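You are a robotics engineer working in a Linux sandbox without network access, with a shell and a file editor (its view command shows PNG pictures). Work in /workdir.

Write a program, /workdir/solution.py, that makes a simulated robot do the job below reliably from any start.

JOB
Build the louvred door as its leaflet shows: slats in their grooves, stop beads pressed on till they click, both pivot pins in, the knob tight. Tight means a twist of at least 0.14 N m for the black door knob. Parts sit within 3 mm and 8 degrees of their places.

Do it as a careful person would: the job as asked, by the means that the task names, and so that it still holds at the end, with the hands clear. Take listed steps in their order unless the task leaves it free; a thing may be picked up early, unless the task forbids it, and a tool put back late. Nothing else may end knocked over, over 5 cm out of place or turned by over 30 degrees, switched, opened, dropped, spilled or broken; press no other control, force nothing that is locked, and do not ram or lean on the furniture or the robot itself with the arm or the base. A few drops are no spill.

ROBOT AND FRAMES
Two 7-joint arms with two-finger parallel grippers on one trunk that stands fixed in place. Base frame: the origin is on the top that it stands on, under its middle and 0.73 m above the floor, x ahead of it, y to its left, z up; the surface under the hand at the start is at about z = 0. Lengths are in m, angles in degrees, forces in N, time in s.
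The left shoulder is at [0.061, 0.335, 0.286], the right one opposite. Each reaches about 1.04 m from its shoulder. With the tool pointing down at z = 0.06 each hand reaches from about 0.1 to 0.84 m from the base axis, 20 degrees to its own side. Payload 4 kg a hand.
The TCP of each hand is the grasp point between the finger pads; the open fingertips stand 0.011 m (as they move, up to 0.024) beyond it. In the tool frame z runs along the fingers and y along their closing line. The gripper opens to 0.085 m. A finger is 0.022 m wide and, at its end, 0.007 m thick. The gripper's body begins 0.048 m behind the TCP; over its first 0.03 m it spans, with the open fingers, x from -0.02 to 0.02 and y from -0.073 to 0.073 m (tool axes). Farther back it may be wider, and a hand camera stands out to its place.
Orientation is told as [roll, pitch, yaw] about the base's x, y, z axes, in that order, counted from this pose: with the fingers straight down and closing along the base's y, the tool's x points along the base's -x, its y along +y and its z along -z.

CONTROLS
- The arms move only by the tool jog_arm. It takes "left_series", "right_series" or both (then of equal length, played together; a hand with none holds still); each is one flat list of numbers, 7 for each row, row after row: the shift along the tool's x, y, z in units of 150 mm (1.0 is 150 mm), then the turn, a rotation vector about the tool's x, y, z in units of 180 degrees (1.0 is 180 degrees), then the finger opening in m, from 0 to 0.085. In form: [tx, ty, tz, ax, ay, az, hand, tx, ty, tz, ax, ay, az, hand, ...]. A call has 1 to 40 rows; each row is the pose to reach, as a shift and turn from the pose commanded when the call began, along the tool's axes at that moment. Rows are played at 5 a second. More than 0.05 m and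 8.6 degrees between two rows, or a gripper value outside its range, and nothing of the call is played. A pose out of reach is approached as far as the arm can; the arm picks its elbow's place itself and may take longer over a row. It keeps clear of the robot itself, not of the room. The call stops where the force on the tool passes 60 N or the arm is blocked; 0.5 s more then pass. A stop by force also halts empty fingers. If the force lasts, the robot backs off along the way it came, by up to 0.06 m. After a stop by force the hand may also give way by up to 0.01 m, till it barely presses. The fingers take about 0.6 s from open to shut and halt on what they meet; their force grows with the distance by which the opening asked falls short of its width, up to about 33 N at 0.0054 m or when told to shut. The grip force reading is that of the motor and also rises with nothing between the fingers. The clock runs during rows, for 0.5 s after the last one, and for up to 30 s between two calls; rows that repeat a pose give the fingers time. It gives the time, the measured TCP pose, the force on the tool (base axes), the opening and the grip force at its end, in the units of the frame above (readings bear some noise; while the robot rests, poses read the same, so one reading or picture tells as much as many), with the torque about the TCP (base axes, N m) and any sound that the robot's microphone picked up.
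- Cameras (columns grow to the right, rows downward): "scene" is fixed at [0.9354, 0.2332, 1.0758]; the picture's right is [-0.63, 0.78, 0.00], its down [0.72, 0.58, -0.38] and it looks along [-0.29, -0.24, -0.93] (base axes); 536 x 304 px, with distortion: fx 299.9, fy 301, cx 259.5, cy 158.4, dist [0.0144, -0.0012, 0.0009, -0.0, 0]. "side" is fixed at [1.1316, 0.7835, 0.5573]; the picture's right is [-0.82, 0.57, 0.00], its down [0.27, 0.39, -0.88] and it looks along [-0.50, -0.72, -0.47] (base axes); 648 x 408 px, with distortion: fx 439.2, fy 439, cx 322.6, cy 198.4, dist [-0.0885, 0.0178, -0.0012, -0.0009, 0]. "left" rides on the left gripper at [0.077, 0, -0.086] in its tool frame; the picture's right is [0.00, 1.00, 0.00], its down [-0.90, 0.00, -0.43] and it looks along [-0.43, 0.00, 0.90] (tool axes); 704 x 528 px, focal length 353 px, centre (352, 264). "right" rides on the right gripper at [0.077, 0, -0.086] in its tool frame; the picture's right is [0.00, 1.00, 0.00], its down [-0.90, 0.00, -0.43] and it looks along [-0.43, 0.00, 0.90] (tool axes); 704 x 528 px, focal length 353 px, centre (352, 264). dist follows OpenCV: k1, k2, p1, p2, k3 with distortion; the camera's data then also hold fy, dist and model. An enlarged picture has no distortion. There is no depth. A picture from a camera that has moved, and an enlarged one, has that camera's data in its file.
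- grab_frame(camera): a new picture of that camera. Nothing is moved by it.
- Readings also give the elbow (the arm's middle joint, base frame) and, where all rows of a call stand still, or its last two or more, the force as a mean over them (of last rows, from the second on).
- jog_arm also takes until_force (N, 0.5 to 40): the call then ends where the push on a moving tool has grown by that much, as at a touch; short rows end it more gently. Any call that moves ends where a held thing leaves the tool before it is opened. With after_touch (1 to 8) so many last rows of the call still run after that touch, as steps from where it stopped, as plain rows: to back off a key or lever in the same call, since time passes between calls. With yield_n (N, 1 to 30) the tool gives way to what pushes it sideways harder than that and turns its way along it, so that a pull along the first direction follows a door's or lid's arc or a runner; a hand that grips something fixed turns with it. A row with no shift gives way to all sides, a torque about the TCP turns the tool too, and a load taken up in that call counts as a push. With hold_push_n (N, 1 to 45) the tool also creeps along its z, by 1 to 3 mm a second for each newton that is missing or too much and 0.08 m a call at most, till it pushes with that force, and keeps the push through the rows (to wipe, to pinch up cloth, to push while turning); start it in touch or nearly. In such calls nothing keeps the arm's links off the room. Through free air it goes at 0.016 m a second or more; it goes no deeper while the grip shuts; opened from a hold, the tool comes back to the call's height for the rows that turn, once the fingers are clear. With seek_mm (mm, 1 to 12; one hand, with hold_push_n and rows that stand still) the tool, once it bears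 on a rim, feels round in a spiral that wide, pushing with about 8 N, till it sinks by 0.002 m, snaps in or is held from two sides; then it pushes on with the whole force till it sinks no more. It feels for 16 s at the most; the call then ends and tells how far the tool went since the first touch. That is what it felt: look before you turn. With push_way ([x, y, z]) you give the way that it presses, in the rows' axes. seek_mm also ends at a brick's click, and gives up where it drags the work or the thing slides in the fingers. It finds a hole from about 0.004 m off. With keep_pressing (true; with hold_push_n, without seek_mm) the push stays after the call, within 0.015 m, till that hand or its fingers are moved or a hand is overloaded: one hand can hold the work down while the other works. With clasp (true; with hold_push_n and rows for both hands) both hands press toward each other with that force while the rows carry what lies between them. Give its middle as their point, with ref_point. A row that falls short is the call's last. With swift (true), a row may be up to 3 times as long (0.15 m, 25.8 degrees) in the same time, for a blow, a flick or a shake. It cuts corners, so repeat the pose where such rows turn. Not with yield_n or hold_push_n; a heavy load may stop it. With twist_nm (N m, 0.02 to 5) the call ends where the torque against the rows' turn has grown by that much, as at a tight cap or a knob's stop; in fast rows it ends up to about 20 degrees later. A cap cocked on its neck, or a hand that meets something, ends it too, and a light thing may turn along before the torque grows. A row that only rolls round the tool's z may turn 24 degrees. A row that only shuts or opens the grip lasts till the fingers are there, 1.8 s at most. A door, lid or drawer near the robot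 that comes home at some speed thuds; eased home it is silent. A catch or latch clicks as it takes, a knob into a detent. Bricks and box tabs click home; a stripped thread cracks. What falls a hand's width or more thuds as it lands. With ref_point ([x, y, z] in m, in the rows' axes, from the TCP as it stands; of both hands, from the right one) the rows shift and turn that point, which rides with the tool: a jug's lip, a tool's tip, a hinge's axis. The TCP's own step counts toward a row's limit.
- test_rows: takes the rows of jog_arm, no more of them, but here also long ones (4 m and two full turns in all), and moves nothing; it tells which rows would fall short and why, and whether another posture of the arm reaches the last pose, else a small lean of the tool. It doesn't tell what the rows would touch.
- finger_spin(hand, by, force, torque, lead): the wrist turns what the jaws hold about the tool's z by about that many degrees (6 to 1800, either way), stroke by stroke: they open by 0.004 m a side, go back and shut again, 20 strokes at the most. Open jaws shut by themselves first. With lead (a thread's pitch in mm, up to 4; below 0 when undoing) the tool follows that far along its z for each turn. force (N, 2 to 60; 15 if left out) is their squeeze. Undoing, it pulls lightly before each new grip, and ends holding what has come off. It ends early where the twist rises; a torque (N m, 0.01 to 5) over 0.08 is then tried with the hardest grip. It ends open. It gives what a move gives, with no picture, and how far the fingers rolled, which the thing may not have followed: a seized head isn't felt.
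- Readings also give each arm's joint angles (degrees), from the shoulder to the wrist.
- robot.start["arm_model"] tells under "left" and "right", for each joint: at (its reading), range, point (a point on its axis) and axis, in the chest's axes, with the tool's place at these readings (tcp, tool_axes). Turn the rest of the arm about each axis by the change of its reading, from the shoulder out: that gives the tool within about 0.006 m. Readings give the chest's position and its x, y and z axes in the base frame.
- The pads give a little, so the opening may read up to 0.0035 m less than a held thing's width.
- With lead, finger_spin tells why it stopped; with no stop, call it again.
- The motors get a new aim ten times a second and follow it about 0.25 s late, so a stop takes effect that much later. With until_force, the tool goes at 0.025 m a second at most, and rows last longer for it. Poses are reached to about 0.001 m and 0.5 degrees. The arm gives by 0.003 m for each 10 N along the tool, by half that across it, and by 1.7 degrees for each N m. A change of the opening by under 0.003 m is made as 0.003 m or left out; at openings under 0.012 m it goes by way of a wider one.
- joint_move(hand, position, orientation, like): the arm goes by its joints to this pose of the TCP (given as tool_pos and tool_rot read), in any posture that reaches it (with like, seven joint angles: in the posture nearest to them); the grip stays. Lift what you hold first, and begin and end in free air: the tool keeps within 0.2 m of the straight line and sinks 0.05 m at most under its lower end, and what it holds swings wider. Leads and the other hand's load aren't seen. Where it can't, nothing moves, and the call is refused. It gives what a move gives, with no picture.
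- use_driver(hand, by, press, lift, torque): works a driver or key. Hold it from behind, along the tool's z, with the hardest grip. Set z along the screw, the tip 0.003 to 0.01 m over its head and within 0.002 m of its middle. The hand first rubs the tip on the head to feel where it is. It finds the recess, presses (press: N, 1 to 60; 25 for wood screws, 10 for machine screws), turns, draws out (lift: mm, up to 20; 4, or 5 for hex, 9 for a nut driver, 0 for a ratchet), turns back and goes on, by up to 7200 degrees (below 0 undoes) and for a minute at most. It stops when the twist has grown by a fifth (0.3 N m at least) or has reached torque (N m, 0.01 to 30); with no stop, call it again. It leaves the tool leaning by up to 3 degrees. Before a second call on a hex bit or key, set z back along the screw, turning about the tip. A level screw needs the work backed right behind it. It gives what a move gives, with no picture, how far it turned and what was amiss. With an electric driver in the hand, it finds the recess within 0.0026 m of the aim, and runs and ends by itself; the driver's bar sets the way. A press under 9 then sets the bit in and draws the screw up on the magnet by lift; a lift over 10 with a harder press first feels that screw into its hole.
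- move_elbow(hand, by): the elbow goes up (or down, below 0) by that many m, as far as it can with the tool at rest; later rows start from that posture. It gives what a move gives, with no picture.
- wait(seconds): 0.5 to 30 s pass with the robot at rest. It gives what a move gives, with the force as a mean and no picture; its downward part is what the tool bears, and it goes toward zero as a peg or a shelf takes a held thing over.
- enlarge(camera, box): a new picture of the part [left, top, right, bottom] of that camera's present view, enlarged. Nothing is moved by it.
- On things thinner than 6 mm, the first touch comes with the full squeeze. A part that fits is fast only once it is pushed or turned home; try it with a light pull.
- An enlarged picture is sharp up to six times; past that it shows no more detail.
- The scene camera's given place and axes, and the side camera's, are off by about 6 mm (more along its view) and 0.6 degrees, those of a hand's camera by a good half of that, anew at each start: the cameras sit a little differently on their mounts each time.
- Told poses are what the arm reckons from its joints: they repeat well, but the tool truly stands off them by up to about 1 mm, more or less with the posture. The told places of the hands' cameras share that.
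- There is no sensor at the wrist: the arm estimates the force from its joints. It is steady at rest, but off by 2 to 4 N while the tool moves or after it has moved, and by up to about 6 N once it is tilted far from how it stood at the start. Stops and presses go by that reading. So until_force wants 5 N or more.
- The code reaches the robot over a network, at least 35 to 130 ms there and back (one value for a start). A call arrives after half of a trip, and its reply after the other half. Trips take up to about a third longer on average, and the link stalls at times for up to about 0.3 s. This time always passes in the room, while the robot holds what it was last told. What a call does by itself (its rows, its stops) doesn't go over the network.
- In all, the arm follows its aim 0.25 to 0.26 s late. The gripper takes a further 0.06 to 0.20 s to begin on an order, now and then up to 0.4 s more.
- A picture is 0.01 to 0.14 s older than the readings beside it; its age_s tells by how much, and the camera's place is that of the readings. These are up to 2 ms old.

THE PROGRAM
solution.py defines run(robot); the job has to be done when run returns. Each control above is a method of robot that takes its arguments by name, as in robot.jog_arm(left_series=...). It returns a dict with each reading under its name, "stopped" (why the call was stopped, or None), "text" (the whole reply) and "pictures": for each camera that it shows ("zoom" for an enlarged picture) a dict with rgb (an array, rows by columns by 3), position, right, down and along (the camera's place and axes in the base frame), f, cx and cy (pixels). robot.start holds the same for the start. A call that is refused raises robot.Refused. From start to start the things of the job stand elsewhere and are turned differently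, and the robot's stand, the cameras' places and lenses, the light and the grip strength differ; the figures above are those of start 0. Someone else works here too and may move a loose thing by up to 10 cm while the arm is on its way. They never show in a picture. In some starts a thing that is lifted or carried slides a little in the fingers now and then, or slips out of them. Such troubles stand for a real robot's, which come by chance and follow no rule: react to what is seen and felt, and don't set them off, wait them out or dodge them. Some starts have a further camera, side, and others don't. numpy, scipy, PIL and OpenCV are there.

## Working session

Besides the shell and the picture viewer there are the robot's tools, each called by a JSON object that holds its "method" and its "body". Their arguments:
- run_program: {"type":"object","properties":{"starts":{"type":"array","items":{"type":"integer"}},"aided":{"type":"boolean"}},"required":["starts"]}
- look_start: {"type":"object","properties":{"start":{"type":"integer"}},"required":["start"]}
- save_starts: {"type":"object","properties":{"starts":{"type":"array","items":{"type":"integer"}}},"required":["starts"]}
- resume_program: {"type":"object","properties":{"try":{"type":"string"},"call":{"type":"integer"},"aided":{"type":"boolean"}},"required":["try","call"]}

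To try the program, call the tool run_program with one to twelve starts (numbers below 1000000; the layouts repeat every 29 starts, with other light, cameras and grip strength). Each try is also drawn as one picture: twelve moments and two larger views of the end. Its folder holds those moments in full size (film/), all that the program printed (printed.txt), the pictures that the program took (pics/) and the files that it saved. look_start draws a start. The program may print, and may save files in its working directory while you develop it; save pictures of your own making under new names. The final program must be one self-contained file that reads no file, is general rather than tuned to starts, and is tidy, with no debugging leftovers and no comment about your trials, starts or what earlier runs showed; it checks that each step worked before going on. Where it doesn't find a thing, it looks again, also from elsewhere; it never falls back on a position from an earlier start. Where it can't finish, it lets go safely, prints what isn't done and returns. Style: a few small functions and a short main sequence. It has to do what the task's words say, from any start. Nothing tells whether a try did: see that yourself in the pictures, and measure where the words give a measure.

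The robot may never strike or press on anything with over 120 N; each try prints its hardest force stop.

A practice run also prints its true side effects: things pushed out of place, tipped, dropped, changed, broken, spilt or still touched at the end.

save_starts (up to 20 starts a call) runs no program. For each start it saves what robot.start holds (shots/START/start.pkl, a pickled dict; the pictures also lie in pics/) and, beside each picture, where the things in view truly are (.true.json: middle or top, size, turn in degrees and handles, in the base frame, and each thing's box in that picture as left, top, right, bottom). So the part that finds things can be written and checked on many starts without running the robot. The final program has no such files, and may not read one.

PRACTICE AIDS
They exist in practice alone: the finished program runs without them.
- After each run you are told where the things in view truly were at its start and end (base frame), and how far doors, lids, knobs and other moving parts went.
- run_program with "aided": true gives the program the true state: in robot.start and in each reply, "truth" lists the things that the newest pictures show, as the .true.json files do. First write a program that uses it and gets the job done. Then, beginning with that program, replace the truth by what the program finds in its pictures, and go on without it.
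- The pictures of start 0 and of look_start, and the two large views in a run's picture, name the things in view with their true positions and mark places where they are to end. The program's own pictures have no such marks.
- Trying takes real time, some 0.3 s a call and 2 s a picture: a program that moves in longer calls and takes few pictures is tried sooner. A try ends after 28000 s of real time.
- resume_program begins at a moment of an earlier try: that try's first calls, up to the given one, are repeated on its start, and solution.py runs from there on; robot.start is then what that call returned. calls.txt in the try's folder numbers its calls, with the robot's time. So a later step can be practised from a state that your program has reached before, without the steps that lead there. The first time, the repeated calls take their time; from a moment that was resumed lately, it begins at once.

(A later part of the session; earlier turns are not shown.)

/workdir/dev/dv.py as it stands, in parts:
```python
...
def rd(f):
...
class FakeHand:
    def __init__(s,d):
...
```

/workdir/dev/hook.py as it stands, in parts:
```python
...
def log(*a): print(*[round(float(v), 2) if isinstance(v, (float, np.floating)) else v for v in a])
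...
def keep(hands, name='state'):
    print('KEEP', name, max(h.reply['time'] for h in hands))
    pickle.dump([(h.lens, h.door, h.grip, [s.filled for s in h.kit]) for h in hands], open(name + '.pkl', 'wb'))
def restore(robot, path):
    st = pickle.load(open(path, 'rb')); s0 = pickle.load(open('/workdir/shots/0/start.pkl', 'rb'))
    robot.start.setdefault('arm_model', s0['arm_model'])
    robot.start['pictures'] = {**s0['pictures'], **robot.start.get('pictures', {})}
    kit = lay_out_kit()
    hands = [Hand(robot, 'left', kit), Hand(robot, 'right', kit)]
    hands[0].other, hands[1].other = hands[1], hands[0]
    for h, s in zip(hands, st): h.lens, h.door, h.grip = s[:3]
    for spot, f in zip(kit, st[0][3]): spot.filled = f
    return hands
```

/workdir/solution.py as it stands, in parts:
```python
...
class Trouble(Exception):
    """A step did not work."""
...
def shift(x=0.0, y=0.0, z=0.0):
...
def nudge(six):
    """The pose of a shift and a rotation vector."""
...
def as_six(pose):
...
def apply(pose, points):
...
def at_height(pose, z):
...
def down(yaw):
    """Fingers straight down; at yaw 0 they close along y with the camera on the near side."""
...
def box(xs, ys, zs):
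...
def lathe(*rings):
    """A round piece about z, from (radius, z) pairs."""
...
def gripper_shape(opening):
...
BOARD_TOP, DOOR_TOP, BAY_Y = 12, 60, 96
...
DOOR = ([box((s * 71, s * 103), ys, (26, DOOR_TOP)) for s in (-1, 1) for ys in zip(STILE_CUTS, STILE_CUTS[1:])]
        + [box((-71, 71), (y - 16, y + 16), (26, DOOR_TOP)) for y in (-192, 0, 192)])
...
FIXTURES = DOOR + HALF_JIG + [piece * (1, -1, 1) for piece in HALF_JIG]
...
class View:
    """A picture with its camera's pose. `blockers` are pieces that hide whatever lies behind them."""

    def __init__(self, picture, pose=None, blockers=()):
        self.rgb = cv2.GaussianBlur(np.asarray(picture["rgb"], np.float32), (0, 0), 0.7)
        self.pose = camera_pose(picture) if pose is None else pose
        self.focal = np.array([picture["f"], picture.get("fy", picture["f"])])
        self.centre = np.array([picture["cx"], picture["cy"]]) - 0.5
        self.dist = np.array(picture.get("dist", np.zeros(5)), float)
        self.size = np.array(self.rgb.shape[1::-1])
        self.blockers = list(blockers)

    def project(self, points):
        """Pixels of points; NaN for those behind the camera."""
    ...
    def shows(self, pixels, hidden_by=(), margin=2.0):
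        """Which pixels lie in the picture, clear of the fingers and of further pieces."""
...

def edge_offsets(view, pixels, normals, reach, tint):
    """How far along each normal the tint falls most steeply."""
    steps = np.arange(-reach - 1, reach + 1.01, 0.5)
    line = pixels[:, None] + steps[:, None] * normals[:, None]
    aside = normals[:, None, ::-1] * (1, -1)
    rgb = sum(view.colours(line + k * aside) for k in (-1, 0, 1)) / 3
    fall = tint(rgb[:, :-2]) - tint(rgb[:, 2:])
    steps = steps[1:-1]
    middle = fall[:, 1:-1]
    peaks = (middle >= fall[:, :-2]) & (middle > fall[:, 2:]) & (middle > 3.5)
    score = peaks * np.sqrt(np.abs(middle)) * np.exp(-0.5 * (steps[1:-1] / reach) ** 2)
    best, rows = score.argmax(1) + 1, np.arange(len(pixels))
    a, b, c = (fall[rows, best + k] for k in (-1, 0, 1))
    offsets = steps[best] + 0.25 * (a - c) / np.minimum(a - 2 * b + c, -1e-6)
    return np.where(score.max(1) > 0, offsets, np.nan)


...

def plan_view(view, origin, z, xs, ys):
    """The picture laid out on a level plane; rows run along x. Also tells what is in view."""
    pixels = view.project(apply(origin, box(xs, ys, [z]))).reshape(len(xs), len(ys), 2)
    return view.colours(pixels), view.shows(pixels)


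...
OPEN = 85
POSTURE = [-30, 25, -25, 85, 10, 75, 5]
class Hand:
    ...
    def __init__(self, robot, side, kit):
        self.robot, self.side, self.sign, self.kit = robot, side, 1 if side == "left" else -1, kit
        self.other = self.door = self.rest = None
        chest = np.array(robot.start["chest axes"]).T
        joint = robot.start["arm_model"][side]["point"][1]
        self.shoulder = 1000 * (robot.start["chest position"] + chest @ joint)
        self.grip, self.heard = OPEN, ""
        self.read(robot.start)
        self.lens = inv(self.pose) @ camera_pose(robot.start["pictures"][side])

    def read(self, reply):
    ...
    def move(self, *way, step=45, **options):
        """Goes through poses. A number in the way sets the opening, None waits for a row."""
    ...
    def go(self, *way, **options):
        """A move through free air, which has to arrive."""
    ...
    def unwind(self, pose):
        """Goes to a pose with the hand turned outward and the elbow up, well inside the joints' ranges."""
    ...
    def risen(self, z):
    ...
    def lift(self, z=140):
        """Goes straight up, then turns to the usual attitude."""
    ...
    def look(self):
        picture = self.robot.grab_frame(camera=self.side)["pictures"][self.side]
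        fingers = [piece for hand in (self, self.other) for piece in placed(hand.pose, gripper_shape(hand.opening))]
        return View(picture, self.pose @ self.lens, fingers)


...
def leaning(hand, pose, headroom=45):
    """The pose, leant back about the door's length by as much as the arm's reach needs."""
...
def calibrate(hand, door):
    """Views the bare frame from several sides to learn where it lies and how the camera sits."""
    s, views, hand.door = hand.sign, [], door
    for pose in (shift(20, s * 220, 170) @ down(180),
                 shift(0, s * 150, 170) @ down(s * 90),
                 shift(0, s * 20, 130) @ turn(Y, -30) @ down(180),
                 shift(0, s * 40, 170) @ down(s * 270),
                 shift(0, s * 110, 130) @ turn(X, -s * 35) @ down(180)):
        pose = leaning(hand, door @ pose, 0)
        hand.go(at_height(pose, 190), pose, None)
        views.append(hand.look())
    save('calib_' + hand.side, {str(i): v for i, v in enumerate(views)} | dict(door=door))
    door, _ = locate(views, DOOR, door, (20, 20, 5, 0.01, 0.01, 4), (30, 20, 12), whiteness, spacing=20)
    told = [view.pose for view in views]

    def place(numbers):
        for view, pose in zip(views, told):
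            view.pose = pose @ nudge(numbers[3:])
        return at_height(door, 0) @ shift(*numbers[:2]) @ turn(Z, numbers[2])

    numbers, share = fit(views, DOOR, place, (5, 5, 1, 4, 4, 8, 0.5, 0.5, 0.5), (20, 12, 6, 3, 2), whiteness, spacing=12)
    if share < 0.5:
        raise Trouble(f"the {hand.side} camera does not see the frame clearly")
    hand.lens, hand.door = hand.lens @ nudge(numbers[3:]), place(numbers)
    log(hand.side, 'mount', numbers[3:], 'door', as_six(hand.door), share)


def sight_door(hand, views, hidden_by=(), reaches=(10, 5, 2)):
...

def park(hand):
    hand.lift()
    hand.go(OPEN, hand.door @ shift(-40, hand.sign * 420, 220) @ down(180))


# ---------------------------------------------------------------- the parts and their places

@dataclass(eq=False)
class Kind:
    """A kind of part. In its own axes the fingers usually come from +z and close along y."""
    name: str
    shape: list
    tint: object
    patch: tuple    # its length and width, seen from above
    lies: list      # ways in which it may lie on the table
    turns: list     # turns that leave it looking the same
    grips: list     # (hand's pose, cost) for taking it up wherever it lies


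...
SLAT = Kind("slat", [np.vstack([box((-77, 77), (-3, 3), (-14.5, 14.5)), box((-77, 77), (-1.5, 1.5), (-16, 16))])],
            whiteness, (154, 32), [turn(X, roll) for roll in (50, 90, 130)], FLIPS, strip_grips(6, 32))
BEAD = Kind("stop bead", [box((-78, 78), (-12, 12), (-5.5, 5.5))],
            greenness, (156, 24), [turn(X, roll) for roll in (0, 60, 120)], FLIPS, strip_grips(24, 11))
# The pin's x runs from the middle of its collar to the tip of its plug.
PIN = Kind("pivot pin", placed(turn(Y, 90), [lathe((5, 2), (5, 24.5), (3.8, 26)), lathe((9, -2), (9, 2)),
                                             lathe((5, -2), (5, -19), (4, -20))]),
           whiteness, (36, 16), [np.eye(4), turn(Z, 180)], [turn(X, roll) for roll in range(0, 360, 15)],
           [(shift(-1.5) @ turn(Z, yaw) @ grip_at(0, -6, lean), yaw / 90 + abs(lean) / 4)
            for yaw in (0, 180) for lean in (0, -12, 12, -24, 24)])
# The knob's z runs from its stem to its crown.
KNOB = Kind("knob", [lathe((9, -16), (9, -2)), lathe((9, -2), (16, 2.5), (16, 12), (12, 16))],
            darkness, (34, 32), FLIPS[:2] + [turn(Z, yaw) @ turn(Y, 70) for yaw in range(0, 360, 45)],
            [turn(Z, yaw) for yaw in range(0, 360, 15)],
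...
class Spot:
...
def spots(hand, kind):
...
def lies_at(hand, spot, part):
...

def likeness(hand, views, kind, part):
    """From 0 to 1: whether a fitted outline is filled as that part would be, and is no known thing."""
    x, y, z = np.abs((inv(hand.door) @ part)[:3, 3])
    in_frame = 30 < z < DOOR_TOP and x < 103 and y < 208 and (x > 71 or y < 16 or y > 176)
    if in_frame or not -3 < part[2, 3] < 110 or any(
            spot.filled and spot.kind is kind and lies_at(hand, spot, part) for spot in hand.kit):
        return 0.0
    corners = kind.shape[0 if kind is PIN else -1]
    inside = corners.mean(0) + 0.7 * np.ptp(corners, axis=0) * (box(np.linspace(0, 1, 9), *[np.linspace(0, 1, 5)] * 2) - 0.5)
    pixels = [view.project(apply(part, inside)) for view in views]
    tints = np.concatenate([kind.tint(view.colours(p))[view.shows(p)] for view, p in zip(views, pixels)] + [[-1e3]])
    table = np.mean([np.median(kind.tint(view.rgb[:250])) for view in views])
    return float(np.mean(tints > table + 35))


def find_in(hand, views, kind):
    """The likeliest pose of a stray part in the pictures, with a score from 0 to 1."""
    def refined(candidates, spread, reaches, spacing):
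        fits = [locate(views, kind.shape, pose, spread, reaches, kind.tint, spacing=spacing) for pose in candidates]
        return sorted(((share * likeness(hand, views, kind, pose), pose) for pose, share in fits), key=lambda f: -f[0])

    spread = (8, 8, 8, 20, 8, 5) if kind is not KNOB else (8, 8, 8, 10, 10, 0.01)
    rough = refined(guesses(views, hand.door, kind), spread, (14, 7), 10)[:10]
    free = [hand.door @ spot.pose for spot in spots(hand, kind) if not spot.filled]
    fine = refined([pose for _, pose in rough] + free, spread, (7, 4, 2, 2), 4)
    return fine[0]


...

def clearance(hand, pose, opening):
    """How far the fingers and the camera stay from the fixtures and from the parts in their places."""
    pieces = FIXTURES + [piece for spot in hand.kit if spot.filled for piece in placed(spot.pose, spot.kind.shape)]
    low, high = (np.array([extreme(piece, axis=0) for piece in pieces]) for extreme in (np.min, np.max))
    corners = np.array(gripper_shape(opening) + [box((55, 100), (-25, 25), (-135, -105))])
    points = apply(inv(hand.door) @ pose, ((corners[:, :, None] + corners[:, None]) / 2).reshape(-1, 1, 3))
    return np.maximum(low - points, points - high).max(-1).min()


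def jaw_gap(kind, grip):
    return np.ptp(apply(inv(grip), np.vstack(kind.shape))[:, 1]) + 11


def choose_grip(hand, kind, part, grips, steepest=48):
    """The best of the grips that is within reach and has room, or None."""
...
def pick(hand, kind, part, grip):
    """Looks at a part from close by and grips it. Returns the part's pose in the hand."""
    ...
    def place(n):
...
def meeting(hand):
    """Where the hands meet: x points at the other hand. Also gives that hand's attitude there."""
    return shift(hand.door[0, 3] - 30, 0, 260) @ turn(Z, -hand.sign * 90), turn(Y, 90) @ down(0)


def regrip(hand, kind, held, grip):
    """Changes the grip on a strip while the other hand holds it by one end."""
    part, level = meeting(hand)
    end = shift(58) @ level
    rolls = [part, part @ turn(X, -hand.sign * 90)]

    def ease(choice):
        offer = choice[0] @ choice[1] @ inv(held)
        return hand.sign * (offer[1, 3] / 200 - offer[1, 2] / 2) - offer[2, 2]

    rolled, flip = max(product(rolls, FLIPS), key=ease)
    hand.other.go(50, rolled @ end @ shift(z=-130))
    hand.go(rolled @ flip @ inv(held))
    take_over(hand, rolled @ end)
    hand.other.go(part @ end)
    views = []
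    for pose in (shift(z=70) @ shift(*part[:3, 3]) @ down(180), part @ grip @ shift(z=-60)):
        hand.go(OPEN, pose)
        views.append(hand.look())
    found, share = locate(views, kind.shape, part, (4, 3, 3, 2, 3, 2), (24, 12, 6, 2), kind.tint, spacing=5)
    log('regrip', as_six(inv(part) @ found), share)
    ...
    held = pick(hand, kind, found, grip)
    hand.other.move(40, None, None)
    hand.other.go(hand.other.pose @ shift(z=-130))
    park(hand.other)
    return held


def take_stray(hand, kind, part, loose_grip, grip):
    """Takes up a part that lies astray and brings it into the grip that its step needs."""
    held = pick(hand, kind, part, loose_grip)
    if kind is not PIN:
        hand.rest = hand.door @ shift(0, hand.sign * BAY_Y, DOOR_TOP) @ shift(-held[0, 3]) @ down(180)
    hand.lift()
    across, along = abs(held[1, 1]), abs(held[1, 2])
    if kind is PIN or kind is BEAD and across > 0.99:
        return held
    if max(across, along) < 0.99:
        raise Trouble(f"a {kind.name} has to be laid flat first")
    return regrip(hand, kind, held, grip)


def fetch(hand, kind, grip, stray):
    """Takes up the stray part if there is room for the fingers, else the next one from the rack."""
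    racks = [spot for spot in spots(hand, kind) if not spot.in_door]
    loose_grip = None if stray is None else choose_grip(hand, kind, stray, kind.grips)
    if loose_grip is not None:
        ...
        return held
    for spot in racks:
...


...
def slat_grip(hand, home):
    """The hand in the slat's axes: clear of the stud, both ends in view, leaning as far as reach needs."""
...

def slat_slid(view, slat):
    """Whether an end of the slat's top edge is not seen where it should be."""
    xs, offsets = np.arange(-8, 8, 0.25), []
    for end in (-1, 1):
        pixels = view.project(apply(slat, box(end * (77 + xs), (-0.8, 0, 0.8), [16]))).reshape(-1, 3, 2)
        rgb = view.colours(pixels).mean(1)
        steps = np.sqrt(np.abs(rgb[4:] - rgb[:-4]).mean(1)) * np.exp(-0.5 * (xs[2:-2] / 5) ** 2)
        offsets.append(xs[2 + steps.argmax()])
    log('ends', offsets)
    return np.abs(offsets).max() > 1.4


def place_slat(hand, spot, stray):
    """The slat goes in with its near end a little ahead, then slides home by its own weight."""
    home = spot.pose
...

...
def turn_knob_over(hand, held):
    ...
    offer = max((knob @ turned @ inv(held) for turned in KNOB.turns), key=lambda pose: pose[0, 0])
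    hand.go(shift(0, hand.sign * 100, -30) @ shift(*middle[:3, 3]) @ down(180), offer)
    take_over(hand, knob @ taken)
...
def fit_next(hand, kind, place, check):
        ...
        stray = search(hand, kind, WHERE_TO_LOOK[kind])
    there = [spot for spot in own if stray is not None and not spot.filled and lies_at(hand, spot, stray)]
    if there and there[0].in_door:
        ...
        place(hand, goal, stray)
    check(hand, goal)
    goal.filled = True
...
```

```bash
cd /workdir; cat > dev/ed.py <<'E'
import glob
def sub(old,new,count=1):
    hits=[f for f in sorted(glob.glob('/workdir/dev/p[1-9]_*.py')) if old in open(f).read()]
    assert len(hits)==1 and (count!=1 or open(hits[0]).read().count(old)==1), (old[:60],hits)
    s=open(hits[0]).read(); open(hits[0],'w').write(s.replace(old,new))
def block(start,end,new):
    hits=[f for f in sorted(glob.glob('/workdir/dev/p[1-9]_*.py')) if start in open(f).read()]
    assert len(hits)==1,(start,hits)
    s=open(hits[0]).read(); a=s.index(start); b=s.index(end,a+1) if end else len(s)
    open(hits[0],'w').write(s[:a]+new+s[b:])
E
cat > dev/build.sh <<'E'
#!/bin/bash
cd /workdir; cat dev/p[1-9]_*.py dev/hook.py $@ > solution.py; python -c "import ast;ast.parse(open('solution.py').read());exec(open('solution.py').read())" && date
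E
chmod +x dev/build.sh
python - <<'E'
import sys; sys.path.insert(0,'dev')
from ed import *
sub('''    def __init__(self, picture, pose=None, blockers=()):
        self.rgb = cv2.GaussianBlur(np.asarray(picture["rgb"], np.float32), (0, 0), 0.7)''','''    def __init__(self, picture, pose=None, blockers=(), gain=1.0):
        self.rgb = cv2.GaussianBlur(np.float32(picture["rgb"] * np.asarray(gain)), (0, 0), 0.7)''')
sub("return View(picture, self.pose @ self.lens, fingers)","return View(picture, self.pose @ self.lens, fingers, self.gain)")
sub('''self.grip, self.heard = OPEN, ""''','''self.grip, self.heard, self.gain = OPEN, "", 1.0''')
sub('''    hand.lens, hand.door = hand.lens @ nudge(numbers[3:]), place(numbers)
''','''    hand.lens, hand.door = hand.lens @ nudge(numbers[3:]), place(numbers)
    stiles = apply(hand.door, box((-95, 95), range(-190, 191, 20), [DOOR_TOP]))
    hand.gain = 220 / np.median(colours_at(views, stiles), axis=0)
''')
sub('''learn where it lies and how the camera sits."""''','''learn where it lies, how the camera sits and its colour cast."""''')
sub('''def plan_view(view, origin, z, xs, ys):''','''def colours_at(views, points):
    """The colours of those of the points that the views show."""
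    return np.vstack([view.colours(pixels)[view.shows(pixels)] for view in views for pixels in [view.project(points)]])


def plan_view(view, origin, z, xs, ys):''')
sub('''def edge_offsets(''','''def colour_names(rgb):
    """For colours balanced so that the door is white."""
    red, green, blue = rgb.T
    return np.select([red > 1.34 * blue, green < 76, green > 1.04 * red], ["wood", "black", "green"], "white")


def edge_offsets(''')
sub('''    if share < 0.5:
        return hand.door
    if norm(''','''    if share < 0.55:
        return hand.door
    if share > 0.7 and norm(''')
block("def park(hand):",None,'''def park(hand):
    pose = hand.door @ shift(-40, hand.sign * 420, 220) @ down(180)
    try:
        hand.lift()
        hand.go(OPEN, pose)
        wound = np.abs(np.subtract(hand.reply[hand.side + "_joint angles"], POSTURE))[3:].max() > 70
    except Trouble:
        hand.move(hand.risen(220))
        wound = True
    log('park', hand.side, hand.reply[hand.side + "_joint angles"], wound)
    if wound:
        hand.unwind(at_height(pose, 300))
''')
# kinds
sub('''    tint: object
''','''    colour: str
    tint: object
''')
sub("whiteness, (154, 32),",'"white", whiteness, (154, 32),')
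sub("greenness, (156, 24),",'"green", greenness, (156, 24),')
sub("whiteness, (36, 16),",'"white", whiteness, (36, 16),')
sub("darkness, (34, 32),",'"black", darkness, (34, 32),')
sub('''[lathe((9, -16), (9, -2)), lathe((9, -2), (16, 2.5), (16, 12), (12, 16))]''','''[lathe((9, -2), (16, 2.5), (16, 12), (12, 16)), lathe((9, -16), (9, -2))]''')
block("def likeness(","def find_in(",'''def distances(hand, points, fixtures, parts):
    """How far each point is from the nearest of some fixtures and of the parts at some spots."""
    solids = [(np.eye(4), piece) for piece in fixtures] + [(spot.pose, np.vstack(spot.kind.shape)) for spot in parts]
    nearest = np.full(len(points), np.inf)
    for pose, piece in solids:
        local = apply(inv(hand.door @ pose), points)
        nearest = np.minimum(nearest, np.maximum(piece.min(0) - local, local - piece.max(0)).max(1))
    return nearest


def likeness(hand, views, kind, part):
    """From 0 to 1: how much of a fitted outline has the part's colour, unless a known thing is there."""
    low, high = kind.shape[0].min(0), kind.shape[0].max(0)
    inside = apply(part, low + (high - low) * box(*(np.linspace(0.15, 0.85, count) for count in (9, 4, 4))))
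    alike = [spot for spot in hand.kit if spot.filled and spot.kind.colour == kind.colour]
    known = distances(hand, inside, DOOR if kind.colour == "white" else [], alike) < 4
    colours = colours_at(views, inside)
    if known.mean() > 0.65 or not -3 < part[2, 3] < 110 or len(colours) < len(inside):
        return 0.0
    if kind is PIN:
        plug, spindle = (colours_at(views, apply(part, box(end * np.arange(8, 17), (-2, 0, 2), [0]))) for end in (1, -1))
        if len(plug) == 0 or len(spindle) == 0 or plug[:, 0].mean() < spindle[:, 0].mean():
            return 0.0
    return float(np.mean(colour_names(colours) == kind.colour))


''')
block("def clearance(","def jaw_gap(",'''def clearance(hand, pose, opening):
    """How far the fingers, the space between them and the camera stay from all that is in its place."""
    corners = np.array(gripper_shape(opening) + [box((-11, 11), (-opening / 3, opening / 3), (-38, 0)),
                                                 box((55, 100), (-25, 25), (-135, -105))])
    points = apply(pose, ((corners[:, :, None] + corners[:, None]) / 2).reshape(-1, 3))
    return distances(hand, points, FIXTURES, [spot for spot in hand.kit if spot.filled]).min()


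''')
sub('''    return shift(hand.door[0, 3] - 30, 0, 260) @''','''    return shift(hand.door[0, 3] - 60, 0, 220) @''')
sub('''    for pose in (shift(z=70) @ shift(*part[:3, 3]) @ down(180), part @ grip @ shift(z=-60)):''','''    for pose in (leaning(hand, shift(*part[:3, 3] + 60 * Z) @ down(180), 0), part @ grip @ shift(z=-55)):''')
sub('''    park(hand.other)
    return held
''','''    park(hand.other)
    hand.lift()
    return held
''')
block("def take_stray(","def fetch(",'''def take_stray(hand, kind, part, loose_grip, grip):
    """Takes up a part that lies astray and brings it into the grip that its step needs."""
    held = pick(hand, kind, part, loose_grip)
    if kind is not PIN:
        hand.rest = hand.door @ shift(-held[0, 3], hand.sign * BAY_Y, DOOR_TOP) @ down(180)
    hand.lift()
    across, along = abs(held[1, 1]), abs(held[1, 2])
    if kind is PIN or kind is BEAD and across > 0.95 or norm(as_six(held @ grip)) < 4:
        return held
    if max(across, along) < 0.99:
        raise Trouble(f"a {kind.name} has to be laid flat first")
    return regrip(hand, kind, held, grip)


''')
sub("choose_grip(hand, kind, stray, kind.grips)","choose_grip(hand, kind, stray, [(grip, -15)] + kind.grips)")
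block("def slat_slid(","def place_slat(",'''def slat_slid(view, slat):
    """Whether an end of the slat's top edge is not seen where it should be."""
    xs, offsets = np.arange(-6, 8, 0.25), []
    for end in (-1, 1):
        pixels = view.project(apply(slat, box(end * (77 + xs), (-0.8, 0, 0.8), [16]))).reshape(-1, 3, 2)
        rgb = view.colours(pixels).mean(1)
        steps = np.abs(rgb[4:] - rgb[:-4]).mean(1)
        first = np.argmax(np.r_[steps[:-4] > 6, True])
        offsets.append(xs[2 + first + steps[first:first + 4].argmax()])
    log('ends', np.array(offsets))
    return np.abs(offsets).max() > 1.4


''')
block('''    there = [spot for spot in own if''','''    check(hand, goal)''','''    there = [spot for spot in own if stray is not None and spot.in_door and lies_at(hand, spot, stray)]
    if there:
        goal = there[0]
    else:
        place(hand, goal, stray)
''')
sub('''    hand.go(shift(0, hand.sign * 100, -30) @ shift(*middle[:3, 3]) @ down(180), offer)''','''    hand.go(shift(0, hand.sign * 100) @ shift(*middle[:3, 3]) @ down(180), offer)''')
s=open('dev/hook.py').read()
s=s.replace("[s.filled for s in h.kit]) for h","[s.filled for s in h.kit], h.gain) for h").replace("h.lens, h.door, h.grip = s[:3]","h.lens, h.door, h.grip = s[:3]; h.gain = s[4]")
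open('dev/hook.py','w').write(s)
E
cat > dev/t8.py <<'E'
exec(open('/workdir/dev/dv.py').read())
for run,w in (('016_start5',(240,231,210)),('016_start6',(233,224,203))):
    for f in sorted(glob.glob(f'/workdir/runs/{run}/search_*'),key=lambda f:int(f.split('_')[-1][:-4]))[:3]:
        d=rd(f); h=FakeHand(d); views=[d[str(i)] for i in range(3)]
        for v in views: v.rgb=v.rgb*np.float32(220/np.array(w))
        t=time.time(); sc,p=find_in(h,views,SLAT); print(f[-25:],round(sc,2),as_six(inv(h.door)@p),round(time.time()-t))
        t=time.time(); g=choose_grip(h,SLAT,p,[(slat_grip(h,h.kit[2].pose),-15)]+SLAT.grips); print('   ',None if g is None else as_six(inv(down(180))@shift(*-p[:3,3])@p@g),round(time.time()-t))
for f in glob.glob('/workdir/runs/016_start[56]/ready_*'):
    d=rd(f); print(f[-20:],end=' '); slat_slid(d['view'],d['pose']@d['held'])
E
python dev/t8.py
```

```text
016_start5/search_100.pkl 0.93 [-32.53 383.12  30.8   31.85  -0.26  -0.15] 5
    None 1
016_start5/search_135.pkl 0.91 [-32.99 383.77  29.03  29.58  -0.35  -0.17] 5
    None 1
016_start5/search_182.pkl 0.94 [-30.62 255.6   29.49 179.99  -0.1    0.15] 4
    [-17.51  -0.04  -8.6   -0.03  21.1    0.12] 0
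016_start6/search_128.pkl 0.97 [ -42.68  316.03   28.64 -179.96    0.12   -0.11] 6
    [-17.51  -0.06  -8.6    0.    21.07   0.21] 0
016_start6/search_194.pkl 0.89 [-30.78 413.15  31.34  35.38  -1.3   -0.39] 5
    [ 0.25  2.58 15.22 -9.61  1.02  0.97] 0
016_start6/search_238.pkl 0.68 [-30.65 397.57  42.23  63.21   0.74   0.08] 5
    [ -0.01   0.81   1.61 -26.79  -0.47  -0.42] 0
start6/ready_296.pkl ends [-0.25  0.5 ]
start6/ready_255.pkl ends [-0.5  0.5]
_start6/ready_89.pkl ends [-0.25 -0.5 ]
_start6/ready_72.pkl ends [0.  0.5]
start6/ready_504.pkl ends [0.   0.25]
start5/ready_503.pkl ends [ 4.5 -2.5]
start5/ready_232.pkl ends [ 0.  -0.5]
start5/ready_278.pkl ends [-0.75 -0.25]
start5/ready_317.pkl ends [-0.5 -0.5]
_start5/ready_69.pkl ends [-0.75  0.  ]
start5/ready_548.pkl ends [-0.5 -0.5]
start5/ready_456.pkl ends [ 3.25 -1.25]
```

```bash
cd /workdir; ls dev; wc -l dev/p*.py dev/hook.py
```

```text
base.py
build.sh
dv.py
ed.py
fit1.py
hook.py
mont.py
old
p1_core.py
p2_parts.py
p3_steps.py
p4_main.py
par1.pkl
pl.sh
run_a.py
run_b.py
run_c.py
run_d.py
run_e.py
run_f.py
t1.py
t2.py
t3.py
t4.py
t5.py
t6.py
t7.py
t8.py
vis.py
  465 dev/p1_core.py
  324 dev/p2_parts.py
  285 dev/p3_steps.py
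   88 dev/p4_main.py
   31 dev/hook.py
 1193 total
```

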